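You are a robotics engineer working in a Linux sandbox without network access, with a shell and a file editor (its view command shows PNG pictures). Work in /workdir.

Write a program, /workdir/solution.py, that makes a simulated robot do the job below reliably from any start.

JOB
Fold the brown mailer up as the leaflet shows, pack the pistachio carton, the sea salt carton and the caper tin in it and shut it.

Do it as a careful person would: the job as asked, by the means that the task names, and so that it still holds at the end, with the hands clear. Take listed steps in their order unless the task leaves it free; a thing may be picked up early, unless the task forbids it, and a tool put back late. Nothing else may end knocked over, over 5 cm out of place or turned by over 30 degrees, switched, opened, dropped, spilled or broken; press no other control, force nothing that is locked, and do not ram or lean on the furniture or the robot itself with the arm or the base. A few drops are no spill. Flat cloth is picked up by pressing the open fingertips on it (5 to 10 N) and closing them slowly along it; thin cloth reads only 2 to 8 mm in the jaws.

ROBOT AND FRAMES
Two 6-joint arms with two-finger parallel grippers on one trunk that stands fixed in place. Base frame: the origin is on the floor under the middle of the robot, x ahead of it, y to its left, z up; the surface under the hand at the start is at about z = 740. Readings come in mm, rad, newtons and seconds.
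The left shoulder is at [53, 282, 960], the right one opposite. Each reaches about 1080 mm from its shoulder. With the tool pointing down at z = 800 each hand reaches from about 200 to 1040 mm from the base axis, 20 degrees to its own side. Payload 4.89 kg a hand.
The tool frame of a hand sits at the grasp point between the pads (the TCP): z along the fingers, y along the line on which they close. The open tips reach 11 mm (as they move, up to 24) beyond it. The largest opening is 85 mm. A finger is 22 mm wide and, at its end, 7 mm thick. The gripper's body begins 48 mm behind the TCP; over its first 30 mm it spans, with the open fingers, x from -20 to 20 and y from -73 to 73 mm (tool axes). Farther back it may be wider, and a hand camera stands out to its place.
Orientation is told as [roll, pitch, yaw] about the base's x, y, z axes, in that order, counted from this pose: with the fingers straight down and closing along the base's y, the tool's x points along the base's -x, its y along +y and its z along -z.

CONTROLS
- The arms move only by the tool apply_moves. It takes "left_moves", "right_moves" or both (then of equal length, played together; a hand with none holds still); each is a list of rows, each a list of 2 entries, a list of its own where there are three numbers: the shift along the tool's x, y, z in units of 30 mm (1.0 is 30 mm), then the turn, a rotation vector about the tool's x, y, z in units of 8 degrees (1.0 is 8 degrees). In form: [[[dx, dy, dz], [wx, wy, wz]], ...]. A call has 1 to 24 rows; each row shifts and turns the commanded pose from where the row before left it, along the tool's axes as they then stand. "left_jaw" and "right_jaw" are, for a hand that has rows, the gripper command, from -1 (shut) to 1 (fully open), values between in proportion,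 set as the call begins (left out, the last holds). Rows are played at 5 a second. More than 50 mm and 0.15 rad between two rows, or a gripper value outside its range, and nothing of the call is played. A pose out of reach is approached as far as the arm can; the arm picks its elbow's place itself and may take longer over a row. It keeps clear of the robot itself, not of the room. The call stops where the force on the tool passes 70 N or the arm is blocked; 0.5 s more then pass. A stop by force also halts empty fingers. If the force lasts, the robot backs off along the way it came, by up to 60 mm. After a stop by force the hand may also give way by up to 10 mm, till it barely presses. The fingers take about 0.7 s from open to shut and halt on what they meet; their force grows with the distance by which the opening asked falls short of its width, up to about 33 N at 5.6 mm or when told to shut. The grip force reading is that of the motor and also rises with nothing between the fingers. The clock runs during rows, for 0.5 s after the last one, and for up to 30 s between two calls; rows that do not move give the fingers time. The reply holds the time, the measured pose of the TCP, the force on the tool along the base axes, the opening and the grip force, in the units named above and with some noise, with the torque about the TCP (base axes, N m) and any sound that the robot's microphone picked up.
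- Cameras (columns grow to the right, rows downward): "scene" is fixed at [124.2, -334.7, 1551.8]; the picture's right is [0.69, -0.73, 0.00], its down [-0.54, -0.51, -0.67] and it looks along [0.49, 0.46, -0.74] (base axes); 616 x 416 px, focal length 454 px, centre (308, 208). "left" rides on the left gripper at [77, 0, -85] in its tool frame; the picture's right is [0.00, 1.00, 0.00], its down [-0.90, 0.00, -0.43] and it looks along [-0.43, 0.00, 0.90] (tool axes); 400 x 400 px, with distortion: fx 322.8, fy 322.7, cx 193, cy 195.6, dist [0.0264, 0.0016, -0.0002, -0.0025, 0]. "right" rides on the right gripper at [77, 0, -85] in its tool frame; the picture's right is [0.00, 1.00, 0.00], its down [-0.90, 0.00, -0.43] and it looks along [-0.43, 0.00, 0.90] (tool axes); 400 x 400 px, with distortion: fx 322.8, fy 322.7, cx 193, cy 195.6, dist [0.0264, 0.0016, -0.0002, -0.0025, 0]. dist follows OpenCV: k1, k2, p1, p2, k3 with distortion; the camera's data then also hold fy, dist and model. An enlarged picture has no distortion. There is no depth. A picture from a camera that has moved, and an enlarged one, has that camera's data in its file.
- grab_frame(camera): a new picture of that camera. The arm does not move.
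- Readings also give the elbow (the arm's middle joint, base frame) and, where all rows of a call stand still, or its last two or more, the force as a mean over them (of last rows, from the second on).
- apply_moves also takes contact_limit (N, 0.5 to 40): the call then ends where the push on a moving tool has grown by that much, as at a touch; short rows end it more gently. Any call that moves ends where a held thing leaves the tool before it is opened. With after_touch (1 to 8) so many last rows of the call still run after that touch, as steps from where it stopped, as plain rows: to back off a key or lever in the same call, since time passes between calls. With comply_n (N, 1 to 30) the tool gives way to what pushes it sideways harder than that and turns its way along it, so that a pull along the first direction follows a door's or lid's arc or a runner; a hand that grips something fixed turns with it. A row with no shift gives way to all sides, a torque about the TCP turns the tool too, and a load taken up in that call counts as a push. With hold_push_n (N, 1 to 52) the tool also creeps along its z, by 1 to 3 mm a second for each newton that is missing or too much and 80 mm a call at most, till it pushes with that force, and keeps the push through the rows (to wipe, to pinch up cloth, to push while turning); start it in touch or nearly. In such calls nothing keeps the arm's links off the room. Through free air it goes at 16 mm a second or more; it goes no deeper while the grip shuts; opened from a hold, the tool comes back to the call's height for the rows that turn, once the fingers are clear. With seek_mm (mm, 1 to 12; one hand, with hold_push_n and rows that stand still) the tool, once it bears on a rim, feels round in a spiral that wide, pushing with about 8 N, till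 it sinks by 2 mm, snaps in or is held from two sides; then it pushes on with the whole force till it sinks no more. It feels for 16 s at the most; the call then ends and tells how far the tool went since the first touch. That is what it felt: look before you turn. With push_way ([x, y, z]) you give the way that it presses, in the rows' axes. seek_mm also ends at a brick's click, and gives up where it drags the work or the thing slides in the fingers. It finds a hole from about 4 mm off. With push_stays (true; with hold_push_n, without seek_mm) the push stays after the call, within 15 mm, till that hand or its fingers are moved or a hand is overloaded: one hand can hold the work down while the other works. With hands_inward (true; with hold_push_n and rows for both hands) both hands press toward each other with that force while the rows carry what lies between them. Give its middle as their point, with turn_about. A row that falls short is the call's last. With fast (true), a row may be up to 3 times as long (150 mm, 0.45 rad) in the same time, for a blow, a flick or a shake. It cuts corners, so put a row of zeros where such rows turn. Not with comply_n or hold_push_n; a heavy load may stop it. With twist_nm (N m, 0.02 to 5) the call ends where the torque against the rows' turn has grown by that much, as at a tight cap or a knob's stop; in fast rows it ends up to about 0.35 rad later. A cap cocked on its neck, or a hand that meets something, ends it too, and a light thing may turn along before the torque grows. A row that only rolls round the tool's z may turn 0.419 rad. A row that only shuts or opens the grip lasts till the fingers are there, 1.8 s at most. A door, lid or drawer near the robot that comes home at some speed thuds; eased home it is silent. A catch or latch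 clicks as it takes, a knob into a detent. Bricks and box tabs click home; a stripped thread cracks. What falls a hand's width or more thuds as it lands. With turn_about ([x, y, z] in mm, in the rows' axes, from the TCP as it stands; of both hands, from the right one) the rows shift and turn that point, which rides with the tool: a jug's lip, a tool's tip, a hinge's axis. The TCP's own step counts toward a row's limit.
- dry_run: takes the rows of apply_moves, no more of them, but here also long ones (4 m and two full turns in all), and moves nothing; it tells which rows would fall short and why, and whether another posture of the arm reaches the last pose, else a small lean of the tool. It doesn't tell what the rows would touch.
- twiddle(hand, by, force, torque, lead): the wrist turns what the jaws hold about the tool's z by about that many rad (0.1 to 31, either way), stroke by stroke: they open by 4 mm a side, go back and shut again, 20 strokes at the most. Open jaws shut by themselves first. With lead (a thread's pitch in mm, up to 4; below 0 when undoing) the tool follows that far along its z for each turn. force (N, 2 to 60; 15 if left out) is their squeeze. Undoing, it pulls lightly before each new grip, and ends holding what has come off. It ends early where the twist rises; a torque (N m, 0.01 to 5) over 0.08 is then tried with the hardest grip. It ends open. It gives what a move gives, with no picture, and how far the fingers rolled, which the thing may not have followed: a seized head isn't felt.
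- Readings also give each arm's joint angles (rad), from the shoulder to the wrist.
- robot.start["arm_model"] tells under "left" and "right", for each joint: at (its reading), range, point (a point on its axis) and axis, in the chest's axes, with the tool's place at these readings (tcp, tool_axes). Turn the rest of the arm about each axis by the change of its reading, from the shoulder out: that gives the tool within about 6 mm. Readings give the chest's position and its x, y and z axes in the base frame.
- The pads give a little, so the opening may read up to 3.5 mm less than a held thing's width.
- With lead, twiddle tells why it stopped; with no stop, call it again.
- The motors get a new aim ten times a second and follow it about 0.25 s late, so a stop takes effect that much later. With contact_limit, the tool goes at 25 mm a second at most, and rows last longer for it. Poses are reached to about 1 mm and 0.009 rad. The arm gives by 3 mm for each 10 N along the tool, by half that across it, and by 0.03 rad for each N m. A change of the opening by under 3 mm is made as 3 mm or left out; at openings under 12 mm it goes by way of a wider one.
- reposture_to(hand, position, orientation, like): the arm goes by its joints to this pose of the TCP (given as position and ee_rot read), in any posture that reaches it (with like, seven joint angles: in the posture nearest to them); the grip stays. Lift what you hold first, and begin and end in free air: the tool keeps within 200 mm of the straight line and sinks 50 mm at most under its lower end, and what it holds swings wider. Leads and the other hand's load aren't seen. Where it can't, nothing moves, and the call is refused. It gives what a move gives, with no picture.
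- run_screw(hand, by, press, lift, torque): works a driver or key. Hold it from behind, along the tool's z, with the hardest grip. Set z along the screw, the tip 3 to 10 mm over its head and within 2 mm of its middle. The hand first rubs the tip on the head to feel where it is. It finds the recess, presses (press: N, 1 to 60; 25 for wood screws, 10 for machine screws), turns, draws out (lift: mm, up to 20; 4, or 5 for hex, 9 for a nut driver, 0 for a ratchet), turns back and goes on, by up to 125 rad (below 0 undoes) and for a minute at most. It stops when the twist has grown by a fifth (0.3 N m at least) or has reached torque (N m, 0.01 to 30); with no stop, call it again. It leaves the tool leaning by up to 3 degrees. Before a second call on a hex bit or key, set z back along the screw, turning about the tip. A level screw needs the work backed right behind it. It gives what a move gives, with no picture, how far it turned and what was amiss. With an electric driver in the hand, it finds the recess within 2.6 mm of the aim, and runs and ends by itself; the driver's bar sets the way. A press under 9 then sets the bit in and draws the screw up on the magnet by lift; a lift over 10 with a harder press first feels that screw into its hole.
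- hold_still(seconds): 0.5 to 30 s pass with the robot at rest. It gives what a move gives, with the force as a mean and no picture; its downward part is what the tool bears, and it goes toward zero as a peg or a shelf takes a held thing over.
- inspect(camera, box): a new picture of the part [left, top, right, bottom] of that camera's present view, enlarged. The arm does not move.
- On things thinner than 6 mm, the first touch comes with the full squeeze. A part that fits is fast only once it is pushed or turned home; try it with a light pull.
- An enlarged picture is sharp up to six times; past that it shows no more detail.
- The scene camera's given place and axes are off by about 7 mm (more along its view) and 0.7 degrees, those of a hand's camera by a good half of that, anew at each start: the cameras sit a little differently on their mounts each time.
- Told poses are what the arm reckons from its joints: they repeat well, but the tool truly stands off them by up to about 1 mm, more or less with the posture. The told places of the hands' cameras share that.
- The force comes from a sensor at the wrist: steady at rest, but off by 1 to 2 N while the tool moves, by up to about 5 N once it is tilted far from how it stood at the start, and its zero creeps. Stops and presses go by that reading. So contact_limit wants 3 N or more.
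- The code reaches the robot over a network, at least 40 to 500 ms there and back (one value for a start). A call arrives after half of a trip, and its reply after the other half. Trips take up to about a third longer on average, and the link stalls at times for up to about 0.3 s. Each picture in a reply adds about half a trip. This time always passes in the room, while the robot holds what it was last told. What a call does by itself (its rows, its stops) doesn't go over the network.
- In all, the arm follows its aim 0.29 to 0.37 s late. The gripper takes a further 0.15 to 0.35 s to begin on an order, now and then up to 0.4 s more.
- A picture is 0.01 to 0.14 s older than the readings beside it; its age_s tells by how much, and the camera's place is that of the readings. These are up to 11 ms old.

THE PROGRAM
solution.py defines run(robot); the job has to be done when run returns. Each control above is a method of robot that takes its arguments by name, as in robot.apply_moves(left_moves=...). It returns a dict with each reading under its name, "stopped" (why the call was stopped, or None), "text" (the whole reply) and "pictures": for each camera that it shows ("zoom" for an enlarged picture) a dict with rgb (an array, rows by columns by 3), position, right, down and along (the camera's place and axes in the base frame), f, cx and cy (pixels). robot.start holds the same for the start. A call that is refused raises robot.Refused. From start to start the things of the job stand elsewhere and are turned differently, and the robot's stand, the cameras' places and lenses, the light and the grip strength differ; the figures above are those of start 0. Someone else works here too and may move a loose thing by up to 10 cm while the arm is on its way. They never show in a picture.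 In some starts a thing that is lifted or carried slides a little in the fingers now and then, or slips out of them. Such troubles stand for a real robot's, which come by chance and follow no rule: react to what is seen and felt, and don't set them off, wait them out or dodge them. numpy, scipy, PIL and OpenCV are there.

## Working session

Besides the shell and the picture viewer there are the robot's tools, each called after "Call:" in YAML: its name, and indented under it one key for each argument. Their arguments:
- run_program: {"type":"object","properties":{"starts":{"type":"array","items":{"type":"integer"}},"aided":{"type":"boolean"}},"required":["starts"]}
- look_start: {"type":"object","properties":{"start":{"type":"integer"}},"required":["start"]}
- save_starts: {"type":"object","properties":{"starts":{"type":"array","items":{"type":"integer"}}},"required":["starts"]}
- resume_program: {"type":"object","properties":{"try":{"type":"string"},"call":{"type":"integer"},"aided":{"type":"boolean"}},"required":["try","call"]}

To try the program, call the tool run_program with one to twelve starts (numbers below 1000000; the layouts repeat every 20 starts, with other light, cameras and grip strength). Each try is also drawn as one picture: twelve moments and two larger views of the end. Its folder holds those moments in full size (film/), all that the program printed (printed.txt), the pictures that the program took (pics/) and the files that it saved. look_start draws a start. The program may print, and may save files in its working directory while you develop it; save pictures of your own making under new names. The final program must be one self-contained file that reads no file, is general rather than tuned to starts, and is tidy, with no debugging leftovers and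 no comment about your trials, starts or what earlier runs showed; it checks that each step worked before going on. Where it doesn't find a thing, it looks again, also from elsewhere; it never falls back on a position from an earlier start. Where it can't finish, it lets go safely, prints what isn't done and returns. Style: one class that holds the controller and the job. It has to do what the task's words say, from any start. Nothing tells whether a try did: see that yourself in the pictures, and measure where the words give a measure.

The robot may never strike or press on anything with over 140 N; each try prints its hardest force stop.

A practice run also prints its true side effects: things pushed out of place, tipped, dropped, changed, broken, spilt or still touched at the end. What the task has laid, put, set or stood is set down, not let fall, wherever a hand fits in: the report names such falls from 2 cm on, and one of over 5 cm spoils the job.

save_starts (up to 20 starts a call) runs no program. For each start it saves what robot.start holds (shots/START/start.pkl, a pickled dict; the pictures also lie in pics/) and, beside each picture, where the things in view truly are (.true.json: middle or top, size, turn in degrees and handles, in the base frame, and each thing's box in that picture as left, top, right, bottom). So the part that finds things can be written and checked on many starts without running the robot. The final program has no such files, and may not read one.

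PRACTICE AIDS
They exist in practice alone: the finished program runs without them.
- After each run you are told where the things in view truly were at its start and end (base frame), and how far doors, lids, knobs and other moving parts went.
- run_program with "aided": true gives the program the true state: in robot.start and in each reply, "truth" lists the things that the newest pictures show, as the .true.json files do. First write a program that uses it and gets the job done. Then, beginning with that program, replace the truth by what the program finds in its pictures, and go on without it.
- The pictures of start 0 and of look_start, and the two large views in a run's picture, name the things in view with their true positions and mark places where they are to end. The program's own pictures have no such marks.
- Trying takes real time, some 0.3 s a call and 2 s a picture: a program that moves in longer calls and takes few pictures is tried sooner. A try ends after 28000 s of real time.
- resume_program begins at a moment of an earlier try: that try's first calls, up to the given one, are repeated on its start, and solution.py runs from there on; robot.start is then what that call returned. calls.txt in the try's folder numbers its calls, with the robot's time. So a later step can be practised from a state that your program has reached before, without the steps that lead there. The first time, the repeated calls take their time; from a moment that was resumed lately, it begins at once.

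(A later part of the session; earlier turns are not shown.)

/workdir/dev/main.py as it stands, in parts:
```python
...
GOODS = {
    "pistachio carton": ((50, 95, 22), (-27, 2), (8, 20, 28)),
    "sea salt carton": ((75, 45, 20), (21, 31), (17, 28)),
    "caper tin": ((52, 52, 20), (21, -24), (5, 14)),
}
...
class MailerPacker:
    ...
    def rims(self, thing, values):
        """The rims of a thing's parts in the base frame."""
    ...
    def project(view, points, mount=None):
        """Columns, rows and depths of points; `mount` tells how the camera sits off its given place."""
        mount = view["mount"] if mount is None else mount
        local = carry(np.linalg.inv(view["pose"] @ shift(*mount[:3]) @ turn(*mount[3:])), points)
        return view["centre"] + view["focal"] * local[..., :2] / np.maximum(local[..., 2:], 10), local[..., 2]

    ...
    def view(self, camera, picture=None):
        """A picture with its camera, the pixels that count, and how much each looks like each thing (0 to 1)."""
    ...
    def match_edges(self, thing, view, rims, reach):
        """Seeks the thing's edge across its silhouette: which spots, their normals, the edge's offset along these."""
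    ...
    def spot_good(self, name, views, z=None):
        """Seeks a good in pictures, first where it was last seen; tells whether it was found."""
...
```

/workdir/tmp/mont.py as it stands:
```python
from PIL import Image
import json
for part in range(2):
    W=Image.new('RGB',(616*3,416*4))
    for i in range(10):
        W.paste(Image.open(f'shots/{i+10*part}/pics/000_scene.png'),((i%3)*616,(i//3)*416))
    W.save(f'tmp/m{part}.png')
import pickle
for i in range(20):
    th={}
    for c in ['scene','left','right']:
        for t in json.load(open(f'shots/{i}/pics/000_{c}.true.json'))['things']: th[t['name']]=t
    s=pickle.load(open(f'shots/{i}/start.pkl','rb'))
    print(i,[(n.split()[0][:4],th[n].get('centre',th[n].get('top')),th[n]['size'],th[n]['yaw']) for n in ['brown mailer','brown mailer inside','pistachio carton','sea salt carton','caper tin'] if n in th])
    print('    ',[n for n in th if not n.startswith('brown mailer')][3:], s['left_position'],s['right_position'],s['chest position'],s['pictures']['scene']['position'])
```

```bash
cd /workdir && cat dev/aid.py dev/job.py dev/mk.py dev/vt.py dev/lg.py dev/out.sh tmp/ed.py
```

```text
import pickle; KEPT={}; RESUME=None
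np.set_printoptions(precision=1,suppress=True,linewidth=200)
PIV={'back wall':(0,64),'front wall':(0,-64),'left outer wall':(-103.3,0),'right outer wall':(103.3,0)}
FLAT={'back wall':(0,98),'lid':(0,194.5),'front wall':(0,-98),'tuck flap':(0,287.3)}; ROOT={'lid':'back wall','tuck flap':'back wall'}
for sn,sg in(('left',-1),('right',1)):
    for n,(x,y,r) in {'back ear':(128.7,96.8,'back wall'),'front ear':(128.7,-96.8,'front wall'),'outer wall':(137.4,0,0),'wall top':(174.8,0,0),'inner wall':(211.6,0,0),'lid wing':(117.3,195.3,'back wall')}.items():
        FLAT[sn+' '+n]=(sg*x,y); ROOT[sn+' '+n]=r or sn+' outer wall'
AB=lambda n:''.join(w[0] for w in n.split()) if ' ' in n else n
class Spy:
    def __init__(s,r): s.r=r; s.start=r.start; s.Refused=r.Refused; s.n=0; s.cur={}; s.all={}; s.log=[]; s.upd(r.start,'start',{})
    def upd(s,r,n,k):
        if r.get('truth'): s.cur={t['name'].replace('brown mailer','').strip():t for t in r['truth']}
        s.all.update(s.cur)
        import inspect; where=[f'{f.function}:{f.lineno}' for f in inspect.stack(0)[2:7]]
        s.log.append(dict(n=s.n,call=n,where=where,camera=k.get('camera'),state={a:b for a,b in r.items() if a not in('pictures','truth','arm_model')},truth=dict(s.cur)))
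        for ln in r['text'].split('\n'):
            if any(k in ln for k in('out of reach','sound','heard','stopped','click')) and n!='dry_run' and 'left the tool' not in ln: print('  !!',s.n,ln[:100])
        return r
    def __getattr__(s,n):
        def f(**k): s.n+=1; return s.upd(getattr(s.r,n)(**k),n,k)
        return f
class Noted(MailerPacker):
    old={}; looks=[]
    def dump(s):
        KEPT[s.robot.n]=pickle.dumps({k:v for k,v in s.__dict__.items() if k not in('robot','state','parts')}); pickle.dump(KEPT,open('kept.pkl','wb'))
        pickle.dump((s.robot.log,s.looks),open('log.pkl','wb'))
    def mark(s,kind,*a): s.looks.append((kind,s.robot.n,a,pickle.dumps({k:v for k,v in s.__dict__.items() if k not in('robot','state','parts')})))
    def survey(s,*a): s.mark('survey',*a); return super().survey(*a)
    def glance(s,*a): s.mark('glance',*a); return super().glance(*a)
    def find_blank(s): super().find_blank(); s.note('found')
    def attempt(s,action,*a,**k):
        try: return super().attempt(action,*a,**k)
        finally: s.note(action.__name__+''.join('_'+x[:4] for x in a if isinstance(x,str)))
    def note(s,tag):
        c={}
        for l in s.robot.log[-2:]: c.update(l['truth'])
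        o=''; m=s.mailer
        if '' in c:
            t=(*c['']['centre'][:2],c['']['yaw']); e=[wrap(m[k]-v) for k,v in zip(PLACE,t)]
            if np.abs(np.subtract(t,s.old.get('',0))).max()>2: o+=' M=%.0f,%.0f,%.0f'%t; s.old['']=t
            if np.abs(e).max()>1.8: o+=' OFF(%.1f,%.1f,%.1f)'%tuple(e)
            for n,t in sorted(c.items()):
                if 'now' in t and abs(t['now']-s.old.get(n,0))>3.5: o+=f" {AB(n)}={t['now']:.0f}"+(f"(saw {m[n]:.0f})" if abs(m[n]-t['now'])>4 else ''); s.old[n]=t['now']
                if n in GOODS:
                    if n in s.old and np.abs(np.subtract(t['centre'],s.old[n])).max()>6: o+=' %s@%.0f,%.0f,%.0f/%.0f'%(AB(n),*carry(np.linalg.inv(s.frame),t['centre']),wrap(t['yaw']-m['yaw'],180))
                    s.old[n]=t['centre']
        else:
            for n,v in m.items():
                if abs(v-s.old.get(n,0))>5: o+=f' {AB(n)}~{v:.0f}'; s.old[n]=v
        s.dump(); print(f"#{s.robot.n} t={s.state['time_s']:.0f} {tag}{o}")
def run(robot):
    p=Noted(Spy(robot))
    if RESUME: p.robot.n=RESUME[0]; p.__dict__.update(pickle.loads(RESUME[1]))
    try: job(p)
    except Exception:
        import traceback; t=traceback.format_exc(); print("enough" if "enough" in t else t[-500:])
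    p.dump(); print(' '*3000)
def job(p):
    note=p.note; seen={}
    def limited(tag):
        note(tag); seen[tag]=seen.get(tag,0)+1
        if seen[tag]>=(6 if 'slide' in tag else 3): raise ValueError('enough')
    Noted.note=lambda s,tag:limited(tag)
    p.work()
"""python3 dev/mk.py [final | JOB [RUN CALL]]: builds dev/main.py and solution.py (final, or with the logging harness and a noted call's state)"""
import sys,pickle,glob
R=lambda *ns:''.join(open(f'/workdir/dev/{n}.py').read() for n in ns)
s=R('head','ctl','see','act'); open('/workdir/dev/main.py','w').write(s)
if len(sys.argv)>1:
    if sys.argv[1]!='final': s+=R('aid',sys.argv[1])
    if len(sys.argv)>2:
        K=pickle.load(open(glob.glob(f'/workdir/runs/{sys.argv[2]}/kept.pkl')[0],'rb')); n=int(sys.argv[3]); s+=f'\nRESUME=({n},{K[n]!r})\n'
    open('/workdir/solution.py','w').write(s)
import pickle,time,sys
src=open('/workdir/dev/head.py').read()+'''
class V:
    def __init__(self):
        self.parts=self.draw_up(); self.white={}; self.mounts={c:np.zeros(6) for c in HANDS+('scene',)}; self.state={h+'_finger_gap':85 for h in HANDS}
    def measured(self,h): return self.P[h]
    @staticmethod
    def tip_reach(gap): return np.sqrt(57.15 ** 2 - (gap / 2 - 5.5) ** 2) - 32.9
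'''+open('/workdir/dev/see.py').read()
exec(src); np.set_printoptions(precision=2,suppress=True,linewidth=200)
def over(v,view,pic,thing,val,size=400):
    lens=np.array([(view['focal'][0],0,view['centre'][0]),(0,view['focal'][1],view['centre'][1]),(0,0,1)])
    im=cv2.undistort(np.asarray(pic['rgb'])[...,::-1].copy(),lens,np.array(pic.get('dist',np.zeros(5)))); im[~view['seen']]//=2
    k=size/im.shape[1]; im=cv2.resize(im,None,fx=k,fy=k,interpolation=cv2.INTER_AREA if k<1 else cv2.INTER_CUBIC)
    R=v.rims(thing,val); sh,us,n,e=v.match_edges(thing,view,R,3); P,d=v.project(view,np.concatenate(R)[:,0])
    for p,a,b,dd in zip(P,sh,us,d):
        if dd>10: cv2.circle(im,tuple(int(x) for x in np.rint((p+.5)*k-.5)),1 if a else 0,(0,200,0) if b else (0,0,255) if a else (255,0,0),-1)
    return im
PIV={'back wall':(0,64),'front wall':(0,-64),'left outer wall':(-103.3,0),'right outer wall':(103.3,0)}
FLAT={'back wall':(0,98),'lid':(0,194.5),'front wall':(0,-98),'tuck flap':(0,287.3)}; ROOT={'lid':'back wall','tuck flap':'back wall'}
for sn,sg in(('left',-1),('right',1)):
    for n,(x,y,r) in {'back ear':(128.7,96.8,'back wall'),'front ear':(128.7,-96.8,'front wall'),'outer wall':(137.4,0,0),'wall top':(174.8,0,0),'inner wall':(211.6,0,0),'lid wing':(117.3,195.3,'back wall')}.items():
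        FLAT[sn+' '+n]=(sg*x,y); ROOT[sn+' '+n]=r or sn+' outer wall'
def tframe(c):
    A=[0j]; B=[complex(*c['']['centre'][:2])]
    for n,p in PIV.items():
        if n in c: A.append(complex(*p)); B.append(complex(*c[n]['pivot'][:2]))
    for n,p in FLAT.items():
        r=ROOT.get(n,n)
        if n in c and r in c and abs(c[r]['now'])<2 and abs(c[n]['now'])<2: A.append(complex(*p)); B.append(complex(*c[n]['centre'][:2]))
    A=np.array(A);B=np.array(B); a=np.angle(np.sum((B-B.mean())*np.conj(A-A.mean()))) if len(A)>2 else np.radians(c['']['yaw']); o=B.mean()-A.mean()*np.exp(1j*a)
    return np.array([o.real,o.imag,np.degrees(a)])
"""python3 dev/lg.py RUN FROM TO [crease abbreviations]"""
import sys,pickle,numpy as np,glob
L,_=pickle.load(open(glob.glob(f'/workdir/runs/{sys.argv[1]}/log.pkl')[0],'rb')); AB=lambda n:''.join(w[0] for w in n.split()) if ' ' in n else n
S=lambda v:','.join(f'{x:.0f}' for x in v); M=None
for l in L:
    M=l['truth'].get('',M)
    if int(sys.argv[2])<=l['n']<=int(sys.argv[3]) and l['call'] in('apply_moves','hold_still'):
        s=l['state']; a=np.radians(M['yaw']); R=np.array([[np.cos(a),-np.sin(a),0],[np.sin(a),np.cos(a),0],[0,0,1]]); o=np.r_[M['centre'][:2],740]
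        w=[x for x in l['where'] if x.split(':')[0] not in('move','play')][0]
        print(l['n'],w,'M',S([*M['centre'],M['yaw'],M['tilt']]),*[f"{h[0].upper()} {S((s[h+'_position']-o)@R)} F {S(s[h+'_wrist_force']@R)} g{s[h+'_finger_gap']:.0f}" for h in('left','right')],*[f"{AB(n)}={t['now']:.0f}" if 'now' in t else f"{AB(n)}@{S((t['centre']-o)@R)}/{t.get('tilt')}" for n,t in sorted(l['truth'].items()) if AB(n) in sys.argv[4:]],'STOP '+s['stopped'][:60] if s['stopped'] else '')
cd /workdir; N=${1:-$(ls runs | tail -1 | cut -c1-3)}; for R in runs/${N}*; do echo "== $R"; grep -v '^ *$' $R/printed.txt | grep -v -E "${2:-^zzz}" | sed 's/the force on the tool //; s/: stopped in row.*//; s/ (the readings.*//; s/changed by as much.*/touch/; s/, approached as far as the arm can//; s/ t=[0-9]*//' | cut -c1-150 | tr '\n' ';' | tr -s ' '; echo; done
def sub(f,a,b):
    p=f'/workdir/dev/{f}.py'; s=open(p).read(); assert s.count(a)==1,(s.count(a),a); open(p,'w').write(s.replace(a,b))
def meth(f,name,new):
    import re
    p=f'/workdir/dev/{f}.py'; s=open(p).read(); m=re.search(r'\n    def '+name+r'\(.*?(?=\n\n    (def |@|# ---)|\n\n\ndef run|\Z)',s,re.S); assert m,name
    open(p,'w').write(s[:m.start()]+'\n'+new.strip('\n')+(s[m.end():] or '\n\n'))
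```

```bash
cd /workdir && cat dev/mont.py; sh dev/out.sh 031 | cut -c1-2500; for s in 16 18 5 15; do echo $s; ls runs/031_start$s/pics/*.png | tail -40 | xargs -n1 basename | tr '\n' ' '; echo; done
```

```text
import sys,glob
from PIL import Image,ImageDraw
# usage: mont.py out cols cell files...
out,cols,cell=sys.argv[1],int(sys.argv[2]),int(sys.argv[3]); fs=sys.argv[4:]
ims=[Image.open(f).convert('RGB') for f in fs]
ims=[i.resize((cell,int(cell*i.size[1]/i.size[0])),Image.LANCZOS) for i in ims]
h=max(i.size[1] for i in ims); rows=(len(ims)+cols-1)//cols
W=Image.new('RGB',(cols*cell,rows*h)); d=ImageDraw.Draw(W)
for k,i in enumerate(ims):
    W.paste(i,((k%cols)*cell,(k//cols)*h)); d.text(((k%cols)*cell+3,(k//cols)*h+3),fs[k].split('/')[-1][:-4],fill=(255,0,0))
W.save(out)
== runs/031_start11
#9 found M=406,187,-90;#22 slide_blank M=427,310,-38;#35 slide_blank M=435,320,-35;#56 fold_front_wall M=438,323,-36 fw=92 lfe=-32 rfe=-32(saw -1);#81 fold_back_wall M=441,316,-35 bw=92 lbe=-26(saw -1) rbe=-26;#93 slide_box M=545,319,-92 bw=86;#107 fold_ears_righ rbe=84(saw 90) rfe=85;#121 fold_ears_left lbe=85 lfe=85;#140 raise_side_left low=43;#159 raise_side_righ; !! 174 heard: click, click;#182 roll_side_righ M=547,326,-92 riw=98(saw 90) row=90(saw 95) rwt=81(saw 90); !! 193 heard: click, click;#203 roll_side_left M=547,323,-92 liw=100(saw 90) low=90(saw 94) lwt=79(saw 90) rbe=90;#215 slide_box M=520,199,-90; !! 230 stopped in row 15 (right hand): touch;#238 pack_pist lbe=90(saw 116) pc@-28,2,14/-90;#250 shove_pist pc@-61,0,14/-89;#262 shove_pist;#274 shove_pist;enough;
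== runs/031_start15
#9 found M=557,102,-73;#22 slide_blank M=440,309,-38;#43 fold_front_wall M=442,312,-38 fw=93 lfe=-33(saw 22) rfe=-33(saw -1);#68 fold_back_wall M=444,306,-38 bw=93 fw=88 lbe=-28(saw -1) rbe=-28;#80 slide_box M=547,318,-92 bw=89;#94 fold_ears_righ bw=85 rbe=84 rfe=86;#108 fold_ears_left lbe=88(saw 116) lfe=85;#127 raise_side_left low=43;#146 raise_side_righ;#169 roll_side_righ M=547,323,-92 rbe=90(saw 108) riw=104(saw 90) row=90(saw 95) rwt=75(saw 90); !! 174 heard: click, click;#180 press_side_righ riw=93 rwt=87;#204 roll_side_left M=547,317,-92 liw=104(saw 90) low=90 lwt=76(saw 90); !! 209 heard: click, click;#215 press_side_left liw=95(saw 90) lwt=85(saw 90);#227 slide_box M=519,201,-90; !! 246 stopped in row 15 (right hand): touch;#254 pack_pist pc@-28,-0,14/90;#266 shove_pist pc@-62,-1,14/-89; !! 281 stopped in row 14 (right hand): touch;#289 pack_sea ssc@21,29,13/-0; !! 307 stopped in row 14 (right hand): touch;#315 pack_cape ct@21,-25,13/35;Broke off pack: the mailer is no longer where it was; !! 331 stopped in row 17 (right hand): touch;#337 pack_cape M=457,7,-84 OFF(0.5,-3.2,-179.3) bw=90(saw 84) lfe=90(saw 80) pc@71,-6,14/-90 ssc@-9,-33,13/-1 tf=17(saw -2); !! 339 stopped in row 7 (right hand): passed its limit at 84 N;Broke off slide box;#351 slide_box OFF(0.4,-1.1,-179.2) tf=20(saw -40); !! 353 stopped in row 7 (right hand): passed its limit at 94 N;Broke off slide box;#365 slide_box M=389,3,-87 OFF(68.4,2.9,-176.2) lid=-23(saw 17) pc@74,57,14/86 ssc@-8,39,13/0 tf=33(saw -40);Not done: packing the goods, shutting the lid (the mailer was lost from sight).;
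== runs/031_start16
#9 found M=429,128,-86;#22 slide_blank M=432,308,-38;#43 fold_front_wall M=435,312,-38 fw=92(saw 120) lfe=-32(saw 0) rfe=-32(saw 0);#68 fold_back_wall M=437,306,-38 bw=93 fw=88(saw 121) lbe=-28 rbe=-28;#80 slide_box M=546,318,-92;#94 fold_ears_righ rbe=84(saw 88) rfe=84;#108 fold_ears_left bw=85 lbe=84 lfe=84;#127 raise_side_left low=43;#146 raise_side_righ; !! 161 heard: click, click;#169 roll_side_righ M=547,325,-92 riw=98 row=90(saw 95) rwt=82(saw 96); !! 184 heard: click, click;#192 roll_side_left M=548,320,-91 liw=94 low=90 lwt=85(saw 96) rbe=90;#204 slide_box M=519,201,-90 lbe=90(saw 78); !! 226 stopped in row 15 (right hand): touch;#234 pack_pist pc@-28,1,14/-90;#246 shove_pist pc@-63,1,14/-89;#272 pack_sea ssc@536,-213,18/11; !! 296 stopped in row 15 (right hand): touch;#304 pack_sea ssc@21,30,13/0;Broke off pack: the caper tin is no longer where it was;#314 pack_cape;Broke off pack: the caper tin is no longer where it was;#324 pack_cape;Broke off pack: the caper tin is no longer where it was;#334 pack_cape;enough;
== runs/031_start18
#9 found M=423,251,-136;#22 slide_blank M=385,345,-73;#35 slide_blank M=416,314,-39;#48 slide_blank M=435,321,-36;#69 fold_front_wall M=438,325,-36 fw=93 lfe=-33 rfe=-33(saw -1);#94 fold_back_wall M=440,318,-35 bw=93 fw=88 lbe=-29(saw -1) rbe=-29;#106 slide_box M=546,319,-92 bw=86;#120 fold_ears_righ rbe=83 rfe=84;#134 fold_ears_left lbe=88 lfe=84;#153 raise_side_left low=46;#172 raise_side_righ;#195 roll_side_righ M=547,324,-92 rbe=90(saw 84) riw=106(saw 90) row=90 rwt=73(saw 90); !! 200 heard: click, click;#206 press_side_righ riw=95(saw 90) rwt=84(saw 90); !! 221 heard: click, click;#229 roll_side_left M=548,319,-91 liw=97(saw 90) low=90 lwt=82(saw 90);#241 slide_box M=519,201,-90; !! 256 stopped in row 15 (right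 hand): touch;#264 pack_pist pc@-27,2,14/90;#276 shove_pist pc@-64,2,14/-89; !! 291 stopped in row 14 (right hand): touch;#299 pack_sea ssc@21,31,13/-0;Broke off pack: the caper tin is no longer where it was;#309 pack_cape;Broke off pack: the caper tin is no longer where it was;#319 pack_cape;Broke off pack: the caper tin is no longer where it was;#329 pack_cape;enough;
== runs/031_start4
#9 found M=471,173,128;#22 slide_blank M=492,320,62;#35 slide_blank M=448,297,12;#48 slide_blank M=430,307,-31;#61 slide_blank M=435,319,-35;#82 fold_front_wall M=438,323,-35 fw=92 lfe=-32 rfe=-32(saw -2);#107 fold_back_wall M=442,317,-35 bw=93 fw=88 lbe=-29(saw -1) rbe=-29;#119 slide_box M=545,319,-92 bw=87;#133 fold_ears_righ rbe=83(saw 108) rfe=83;#147 fold_ears_left lbe=84 lfe=83;#166 raise_side_left low=44;#185 raise_side_righ;#208 roll_side_righ M=547,325,-92 rbe=90(saw 110) riw=106(saw 90) row=90(saw 95) rwt=73(saw 90); !! 213 heard: click, click;#219 press_side_righ riw=99(saw 90) rwt=81(saw 90); !! 234 heard: click, click;#242 roll_side_left M=547,319,-91 liw=98(saw 90) low=90 lwt=82(saw 90);#254 slide_box M=520,201,-90 lbe=90(saw 131); !! 269 stopped in row 15 (right hand): touch;#277 pack_pist pc@-26,1,14/90;#289 shove_pist pc@-62,-0,14/-89;#301 shove_pist;#313 shove_pist;enough;
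== runs/031_start5
#9 found M=588,268,-84;#22 slide_blank M=434,322,-38;Broke off fold front wall: the mailer is no longer where it was;#31 fold_front_wall;#52 fold_front_wall M=437,325,-38 fw=92 lfe=-31(saw 0) rfe=-31(saw -1);#77 fold_back_wall M=440,318,-38 bw=92(saw 97) lbe=-26(saw -1) rbe=-26;#89 slide_box M=546,318,-92 bw=86;#103 fold_ears_righ rbe=88(saw 100) rfe=85;#117 fold_ears_left lbe=85 lfe=85;#136 raise_side_left low=44;#155 raise_side_righ; !! 169 heard: click, click;#177 roll_side_righ M=548,324,-92 riw=98(saw 90) row=90 rwt=81(saw 90); !! 188 heard: click, click;#198 roll_side_left M=548,320,-91 liw=100(saw 90) low=90 lwt=80(saw 90);#210 slide_box M=520,201,-90; !! 225 stopped in row 14 (right hand): touch;#233 pack_pist pc@-28,1,14/90;#245 shove_pist lbe=90(saw 85) pc@-63,-0,14/-89; !! 260 stopped in row 14 (right hand): touch;#268 pack_sea ssc@21,31,13/-1;Broke off pack: the caper tin is no longer where it was;#280 pack_cape;Broke off pack: the caper tin is no longer where it was;#290 pack_cape;Broke off pack: the caper tin is no longer where it was;#300 pack_cape;enough;
16
244_right.png 249_right.png 256_left.png 257_right.png 258_right.png 268_left.png 269_right.png 271_left.png 272_right.png 281_left.png 282_right.png 284_right.png 289_right.png 297_left.png 298_right.png 299_right.png 308_left.png 309_right.png 312_right.png 314_right.png 316_right.png 318_right.png 323_right.png 330_left.png 331_right.png 332_right.png 342_left.png 343_right.png 345_right.png 348_right.png 352_left.png 353_right.png 356_right.png 359_right.png 363_left.png 364_right.png 366_right.png 369_right.png 373_left.png 374_right.png 
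18
238_left.png 239_right.png 241_left.png 242_right.png 263_left.png 264_right.png 266_left.png 267_right.png 275_left.png 276_right.png 278_right.png 282_right.png 288_left.png 289_right.png 290_right.png 300_left.png 301_right.png 303_left.png 304_right.png 312_left.png 313_right.png 315_right.png 319_right.png 325_left.png 326_right.png 327_right.png 336_left.png 337_right.png 340_right.png 343_right.png 347_left.png 348_right.png 350_right.png 353_right.png 357_left.png 358_right.png 360_right.png 363_right.png 368_left.png 369_right.png 
5
211_right.png 213_left.png 214_right.png 233_left.png 234_right.png 236_left.png 237_right.png 245_left.png 246_right.png 249_right.png 252_right.png 258_left.png 259_right.png 260_right.png 270_left.png 271_right.png 273_left.png 274_right.png 283_left.png 284_right.png 286_right.png 289_right.png 295_left.png 296_right.png 298_right.png 307_left.png 308_right.png 310_right.png 312_right.png 315_right.png 320_left.png 321_right.png 323_right.png 326_right.png 330_left.png 331_right.png 333_right.png 336_right.png 341_left.png 342_right.png 
15
292_left.png 293_right.png 295_left.png 296_right.png 305_left.png 306_right.png 308_right.png 311_right.png 317_left.png 318_right.png 319_right.png 329_left.png 330_right.png 332_right.png 334_right.png 337_right.png 345_left.png 346_right.png 347_right.png 356_left.png 357_right.png 359_right.png 362_right.png 365_right.png 372_left.png 373_right.png 379_left.png 380_right.png 388_left.png 389_right.png 391_left.png 392_right.png 394_left.png 395_right.png 402_left.png 403_right.png 405_left.png 406_right.png 409_left.png 410_right.png 
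```

```bash
cd /workdir && cat runs/031_start16/pics/348_right.json | head -c 900; echo; grep -n "grab" runs/031_start16/calls.txt | tail -5; ls runs/031_start16/pics/*.png | wc -l; grep -c grab runs/031_start16/calls.txt; ls runs/031_start16/pics/*.png | head -5
cat > dev/rp.py <<'E'
"""Replay helpers: load(run) -> list of grab_frame entries with pic, state, truth; mk(run,n) -> packer with belief near call n"""
import pickle,glob,json,sys,os
import numpy as np,cv2
from PIL import Image
os.system('python3 /workdir/dev/mk.py')
exec(open('/workdir/dev/main.py').read()); np.set_printoptions(precision=2,suppress=True,linewidth=200)
def rdpic(f):
    p=json.load(open(f[:-4]+'.json')); p['rgb']=np.array(Image.open(f).convert('RGB')); return p
_c={}
def load(run):
    if run not in _c:
        L,looks=pickle.load(open(f'/workdir/runs/{run}/log.pkl','rb')); G=[l for l in L if l['call']=='grab_frame']
        fs=sorted(f for f in glob.glob(f'/workdir/runs/{run}/pics/*.png') if not os.path.basename(f).startswith('000'))
        fs=fs[-len(G):]
        for l,f in zip(G,fs): assert l['camera'] in f,(l['n'],f); l['file']=f
        allt={}
        for l in L: allt.update(l['truth']); l['all']=dict(allt)
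        _c[run]=(L,G,looks,pickle.load(open(f'/workdir/runs/{run}/kept.pkl','rb')))
    return _c[run]
class R0:
    class Refused(Exception): pass
def mk(run,n):
    L,G,looks,K=load(run); r=R0(); r.start=next(l for l in L if l['n']==n)['state']
    if 'left_position' not in r.start: r.start=[l for l in L if l['n']<=n and 'left_position' in l['state']][-1]['state']
    p=MailerPacker(r); c=[(k,v) for k,v in K.items() if k<=n]+[(l[1],l[3]) for l in looks if l[1]<=n]
    if c: p.__dict__.update(pickle.loads(max(c,key=lambda x:x[0])[1]))
    return p
def vw(run,n,p=None):
    L,G,_,_=load(run); l=next(l for l in G if l['n']==n); p=p or mk(run,n); p.state=[k for k in L if k['n']<=n and 'left_position' in k['state']][-1]['state']; pic=rdpic(l['file']); return p,p.view(l['camera'],pic),pic,l
def over(v,view,pic,thing,val,size=400):
    lens=np.array([(view['focal'][0],0,view['centre'][0]),(0,view['focal'][1],view['centre'][1]),(0,0,1)])
    im=cv2.undistort(np.asarray(pic['rgb'])[...,::-1].copy(),lens,np.array(pic.get('dist',np.zeros(5)))); im[~view['seen']]//=2
    k=size/im.shape[1]; im=cv2.resize(im,None,fx=k,fy=k,interpolation=cv2.INTER_AREA if k<1 else cv2.INTER_CUBIC)
    if val is None: return im
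    R=v.rims(thing,val); sh,us,n,e=v.match_edges(thing,view,R,3); P,d=v.project(view,np.concatenate(R)[:,0])
    for p,a,b,dd in zip(P,sh,us,d):
        if dd>10: cv2.circle(im,tuple(int(x) for x in np.rint((p+.5)*k-.5)),1 if a else 0,(0,200,0) if b else (0,0,255) if a else (255,0,0),-1)
    return im
def sheet(ims,cols,out='/workdir/tmp/a.png'):
    h,w=max(i.shape[0] for i in ims),max(i.shape[1] for i in ims); W=np.zeros((-(-len(ims)//cols)*h,cols*w,3),np.uint8)
    for k,i in enumerate(ims): W[k//cols*h:k//cols*h+i.shape[0],k%cols*w:k%cols*w+i.shape[1]]=i if i.ndim==3 else i[...,None]
    cv2.imwrite(out,W)
def who(l): return [x.split(':')[0] for x in l['where'] if x.split(':')[0] not in('view','<listcomp>')][:2]
E
cat > tmp/t.py <<'E'
import sys; sys.path.insert(0,'/workdir/dev')
from rp import *
for r in ('031_start16','031_start18','031_start5','031_start15','031_start11','031_start4'):
    L,G,_,_=load(r); print(r,' '.join(f"{l['n']}{l['camera'][0]}:{who(l)[0][:6]}" for l in G if l['n']>200 and who(l)[0]!='lookout'))
E
python3 tmp/t.py
```

```text
{"position": [362.7, -292.1, 907.6], "right": [-0.0002, 1.0, 0.0], "down": [0.8603, 0.0001, 0.5098], "along": [0.5098, 0.0, -0.8603], "f": 322.8, "cx": 193.0, "cy": 195.6, "fy": 322.7, "dist": [0.0264, 0.0016, -0.0002, -0.0025, 0], "model": "radial", "age_s": 0.021}
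324:324 694.7 s grab_frame
326:326 699.1 s grab_frame
329:329 702.2 s grab_frame
333:333 709.1 s grab_frame
334:334 709.3 s grab_frame
95
92
runs/031_start16/pics/000_left.png
runs/031_start16/pics/000_right.png
runs/031_start16/pics/000_scene.png
runs/031_start16/pics/003_left.png
runs/031_start16/pics/004_right.png
031_start16 206r:find_g 208r:find_g 210r:find_g 215r:pick 222l:glance 223r:glance 224r:pack 236l:glance 237r:glance 248r:find_g 253r:pick 260l:glance 261r:glance 262r:pack 274r:find_g 276r:find_g 278r:find_g 280r:find_g 285r:pick 292l:glance 293r:glance 294r:pack 306r:find_g 309r:pick 316r:find_g 319r:pick 326r:find_g 329r:pick
031_start18 208l:glance 209r:glance 231l:glance 232r:glance 243r:find_g 246r:pick 252l:glance 253r:glance 254r:pack 266l:glance 267r:glance 278r:find_g 281r:pick 287l:glance 288r:glance 289r:pack 301r:find_g 304r:pick 311r:find_g 314r:pick 321r:find_g 324r:pick
031_start5 201r:glance 212r:find_g 215r:pick 221l:glance 222r:glance 223r:pack 235l:glance 236r:glance 247r:find_g 250r:pick 256l:glance 257r:glance 258r:pack 270r:find_g 272r:find_g 275r:pick 282r:find_g 285r:pick 292r:find_g 295r:pick
031_start15 206l:glance 207r:glance 217l:glance 218r:glance 229r:find_g 232r:pick 235r:pick 242l:glance 243r:glance 244r:pack 256l:glance 257r:glance 268r:find_g 271r:pick 277l:glance 278r:glance 279r:pack 291r:find_g 293r:find_g 296r:pick 303l:glance 304r:glance 305r:pack 317r:find_g 320r:pick 323r:pick 329l:glance 330r:glance
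031_start11 205l:glance 206r:glance 217r:find_g 220r:pick 226l:glance 227r:glance 228r:pack 240l:glance 241r:glance 252l:glance 253r:glance 264l:glance 265r:glance
031_start4 210l:glance 211r:glance 221l:glance 222r:glance 244l:glance 245r:glance 256r:find_g 259r:pick 265l:glance 266r:glance 267r:pack 279l:glance 280r:glance 291l:glance 292r:glance 303l:glance 304r:glance
```

```bash
cd /workdir && cat > tmp/t.py <<'E'
import sys; sys.path.insert(0,'/workdir/dev')
from rp import *
ims=[]
for r,n in (('16',306),('16',309),('18',301),('18',304),('5',272),('5',275),('15',293),('15',296),('15',305),('15',314),('15',315),('11',250)):
    p,v,pic,l=vw('031_start'+r,n); im=over(p,v,pic,'caper tin',None); cv2.putText(im,f'{r}/{n}',(5,15),0,.5,(0,0,255)); ims.append(im)
sheet(ims,4)
E
python3 tmp/t.py
```

```text
(no output)
```

View /workdir/tmp/a.png

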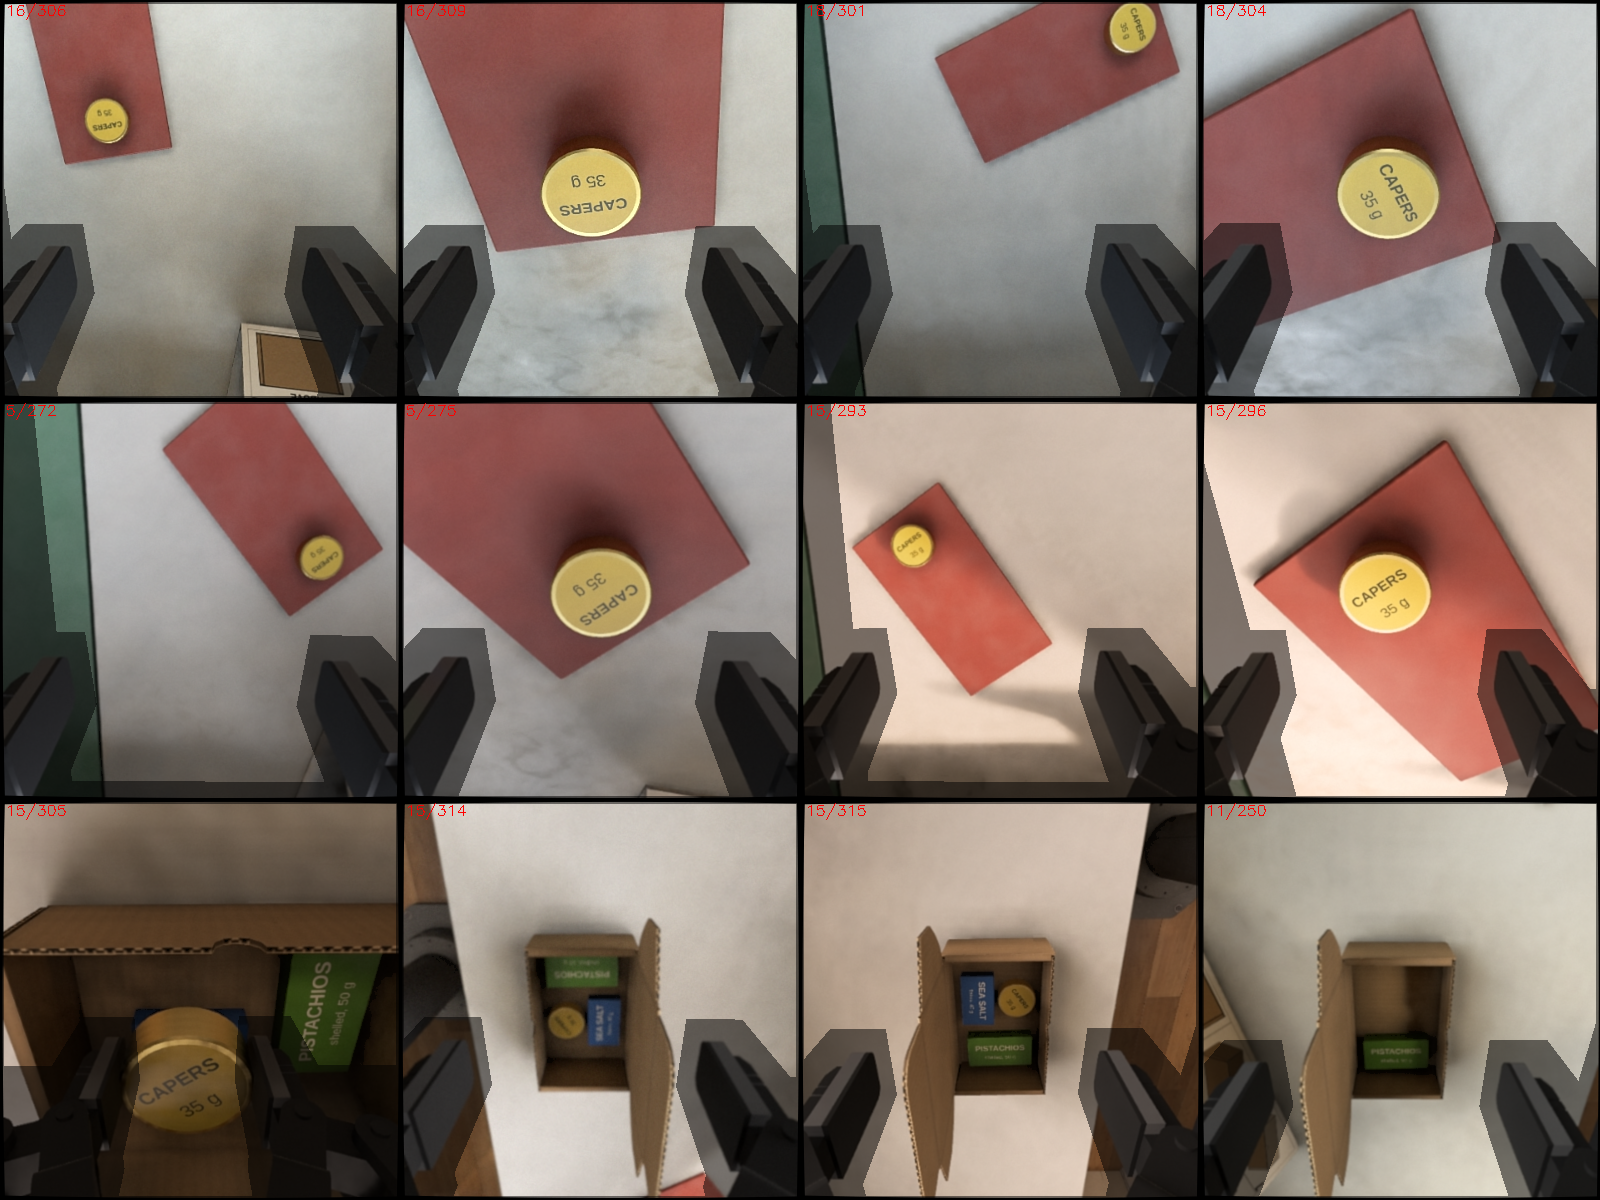

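```bash
cd /workdir && cat > tmp/t.py <<'E'
import sys; sys.path.insert(0,'/workdir/dev')
from rp import *
ims=[]
def tv(t,name): return dict(x=t['centre'][0],y=t['centre'][1],z=t['centre'][2]-740-GOODS[name][0][2]/2,yaw=t['yaw'])
for r,n in (('16',309),('5',275),('15',296),('15',305),('15',314),('15',315)):
    p,v,pic,l=vw('031_start'+r,n); t=l['all']['caper tin']
    if n==309: print(t, p.white)
    val=tv(t,'caper tin'); im=over(p,v,pic,'caper tin',val,800); c=(p.project(v,np.array(t['centre']))[0]*2).astype(int)
    h=150 if n<310 else 100
    cr=lambda a:cv2.resize(a[c[1]-h:c[1]+h,c[0]-h:c[0]+h],(260,260))
    rgb=pic['rgb'].astype(np.float32); L=np.log(cv2.GaussianBlur(rgb,(0,0),.7)+4); w=p.white[l['camera']]
    red,yel=L[...,0]-L[...,1]-w[0],L[...,1]-L[...,2]-w[1]
    big=lambda a:cv2.resize(np.clip(a*255,0,255).astype(np.uint8),(800,800))
    ims+=[cr(im),cr(big(v['looks']['caper tin'])),cr(big(red)),cr(big(yel/1.5))]
sheet([ims[4*i+j] for j in range(4) for i in range(6)],6)
E
python3 tmp/t.py
```

```text
{'name': 'caper tin', 'centre': [448.0, -292.0, 758.0], 'size': [52.0, 52.0, 20.0], 'yaw': -81.0, 'tilt': 0, 'foot_top_z': [748.0, 768.0]} {'scene': (np.float32(-0.009570122), np.float32(0.02937746)), 'right': (np.float32(-0.010467052), np.float32(0.040151596)), 'left': (np.float32(0.0811913), np.float32(0.09563327))}
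```

View /workdir/tmp/a.png

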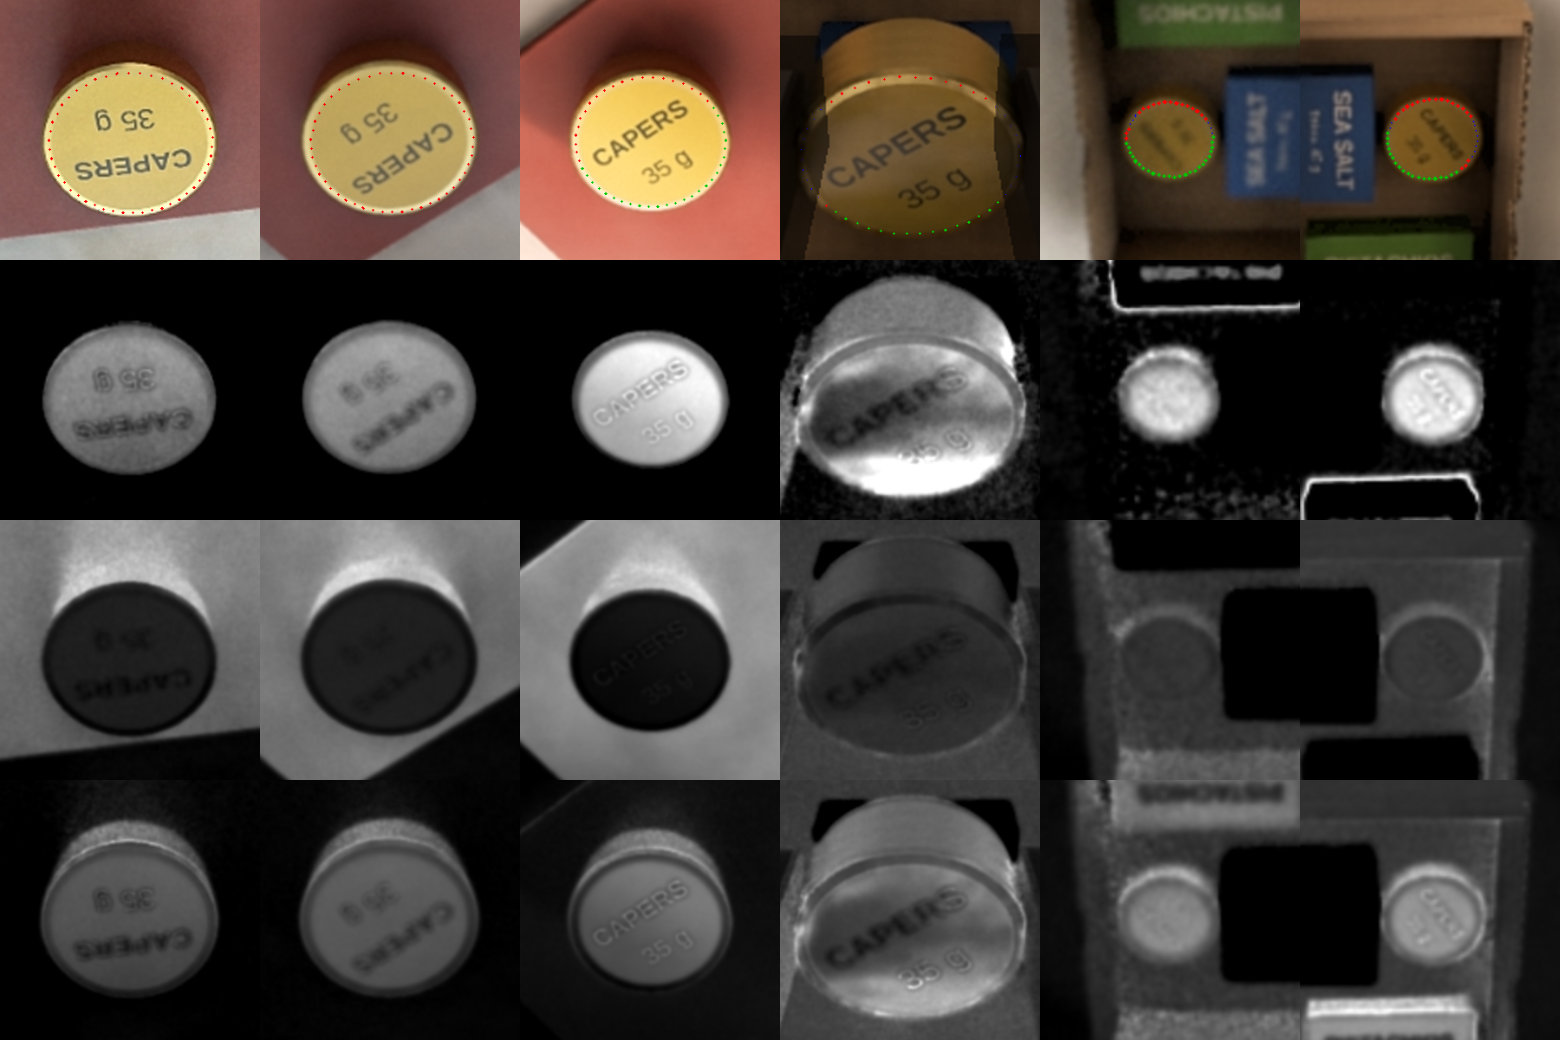

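```bash
cd /workdir && python3 dev/lg.py 031_start16 247 270 ssc | cut -c1-170; python3 dev/lg.py 031_start16 284 292 ssc | cut -c1-170; cat > tmp/t.py <<'E'
import sys; sys.path.insert(0,'/workdir/dev')
from rp import *
ims=[]
for r,n in (('16',248),('16',253),('16',262),('16',274),('16',276),('16',278),('16',280),('16',285)):
    p,v,pic,l=vw('031_start'+r,n); ok=p.spot_good('sea salt carton',[v]); print(n,ok,p.goods.get('sea salt carton'),l['all']['sea salt carton']['centre'],l['all']['sea salt carton']['yaw']); im=over(p,v,pic,'sea salt carton',p.goods.get('sea salt carton') if ok else None); cv2.putText(im,f'{r}/{n}',(5,15),0,.5,(0,0,255)); ims.append(im)
sheet(ims,4)
E
python3 tmp/t.py | sed 's/np.float64//g'
```

```text
247 find_good:775 M 519,202,741,-90,0 L -241,-10,311 F 0,0,1 g85 R 392,-16,321 F -0,0,0 g85 ssc@507,-155,18/0 
251 travel:230 M 519,202,741,-90,0 L -241,-10,311 F -0,0,1 g85 R 508,-151,322 F -0,0,0 g85 ssc@507,-155,18/0 
252 travel:230 M 519,202,741,-90,0 L -241,-9,311 F -0,-0,1 g85 R 509,-152,86 F -0,0,0 g85 ssc@507,-155,18/0 
254 pick:818 M 519,202,741,-90,0 L -241,-9,311 F 0,0,0 g85 R 507,-152,54 F -0,-0,0 g85 ssc@537,-214,18/0 
255 pick:819 M 519,202,741,-90,0 L -241,-9,311 F -0,0,0 g85 R 507,-151,29 F -0,-0,0 g85 ssc@537,-214,18/0 
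256 pinch:234 M 519,202,741,-90,0 L -241,-9,311 F -0,0,1 g85 R 507,-151,29 F 0,0,0 g71 ssc@537,-214,18/0 
257 pick:826 M 519,202,741,-90,0 L -241,-9,311 F -0,-0,0 g85 R 507,-152,61 F -0,-0,-0 g71 ssc@537,-214,18/0 
258 pack:838 M 519,202,741,-90,0 L -241,-9,311 F -0,0,0 g85 R 262,-44,87 F -0,-2,0 g71 ssc@537,-214,18/0 
259 pack:838 M 519,202,741,-90,0 L -242,-9,311 F -0,-0,0 g85 R 22,27,104 F -0,-2,0 g71 ssc@537,-214,18/0 
263 pack:845 M 519,202,741,-90,0 L -242,-9,311 F -0,-0,0 g85 R 22,28,49 F -1,-1,1 g71 ssc@537,-214,18/0 
264 pack:846 M 519,202,741,-90,0 L -242,-9,311 F -0,0,0 g85 R 22,29,22 F -1,-2,0 g71 ssc@537,-214,18/0 
265 let_go:243 M 519,202,741,-90,0 L -242,-9,311 F -0,0,0 g85 R 22,28,22 F -1,-2,0 g81 ssc@537,-214,18/0 
266 pack:851 M 519,202,741,-90,0 L -242,-9,311 F -0,-0,1 g85 R 22,28,52 F -1,-1,1 g81 ssc@537,-214,18/0 
267 pack:852 M 519,202,741,-90,0 L -242,-9,311 F -0,0,0 g85 R 22,-22,124 F -1,-1,-0 g81 ssc@537,-214,18/0 
268 withdraw:257 M 519,202,741,-90,0 L -242,-9,311 F -0,0,0 g85 R 23,-36,166 F -1,-1,0 g81 ssc@537,-214,18/0 
269 withdraw:259 M 519,202,741,-90,0 L -241,-9,311 F -0,-0,0 g85 R 22,-35,305 F -0,-2,0 g81 ssc@537,-214,18/0 
270 lookout:459 M 519,202,741,-90,0 L -139,10,335 F -1,0,-0 g85 R 140,10,337 F -1,-1,0 g85 ssc@537,-214,18/0 
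284 travel:230 M 519,202,741,-90,0 L -242,-9,310 F -1,0,1 g85 R 538,-210,90 F -0,0,0 g85 ssc@537,-214,18/0 
286 pick:818 M 519,202,741,-90,0 L -242,-9,310 F -1,-0,0 g85 R 537,-210,54 F -0,-0,1 g85 ssc@537,-214,18/0 
287 pick:819 M 519,202,741,-90,0 L -242,-9,310 F -1,-0,1 g85 R 537,-210,29 F -1,0,0 g85 ssc@537,-214,18/0 
288 pinch:234 M 519,202,741,-90,0 L -242,-9,310 F -0,-0,1 g85 R 537,-210,29 F -1,-0,2 g74 ssc@538,-214,18/0 
289 pick:826 M 519,202,741,-90,0 L -242,-9,310 F -0,-0,0 g85 R 537,-210,60 F 0,-0,-0 g74 ssc@538,-214,49/0 
290 pack:838 M 519,202,741,-90,0 L -242,-9,310 F -0,0,1 g85 R 263,-44,86 F -1,-1,-0 g74 ssc@263,-40,75/0 
291 pack:838 M 519,202,741,-90,0 L -242,-9,310 F -1,-0,1 g85 R 23,28,102 F -0,-1,0 g74 ssc@23,31,91/0 
248 True {'x': (363.53691467149406), 'y': (-307.07803786417946), 'yaw': (278.9809218283982), 'z': (4.378801397506999)} [364.0, -305.0, 758.0] -81.0
253 True {'x': (363.7332896644911), 'y': (-305.9073658827066), 'yaw': (279.0352144976548), 'z': (6.649342347377916)} [364.0, -305.0, 758.0] -81.0
262 False {'x': (363.7330067556417), 'y': (-305.91720869273956), 'yaw': (458.98313555452967), 'z': 8.0} [305.0, -335.0, 758.0] -79.0
274 False {'x': (550.5482119344703), 'y': (180.08746548488807), 'yaw': (-90.46726474680148), 'z': (83.14894060812287)} [305.0, -335.0, 758.0] -79.0
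276 False {'x': (550.5482119344703), 'y': (180.08746548488807), 'yaw': (-90.46726474680148), 'z': (83.14894060812287)} [305.0, -335.0, 758.0] -79.0
278 False {'x': (550.5482119344703), 'y': (180.08746548488807), 'yaw': (-90.46726474680148), 'z': (83.14894060812287)} [305.0, -335.0, 758.0] -79.0
280 True {'x': (305.02121458377553), 'y': (-335.06296229347134), 'yaw': (100.47844931772266), 'z': (9.045138628566342)} [305.0, -335.0, 758.0] -79.0
285 True {'x': (304.50059565378865), 'y': (-335.1266978009931), 'yaw': (280.68564807280177), 'z': (6.5136130360085)} [305.0, -335.0, 758.0] -79.0
```

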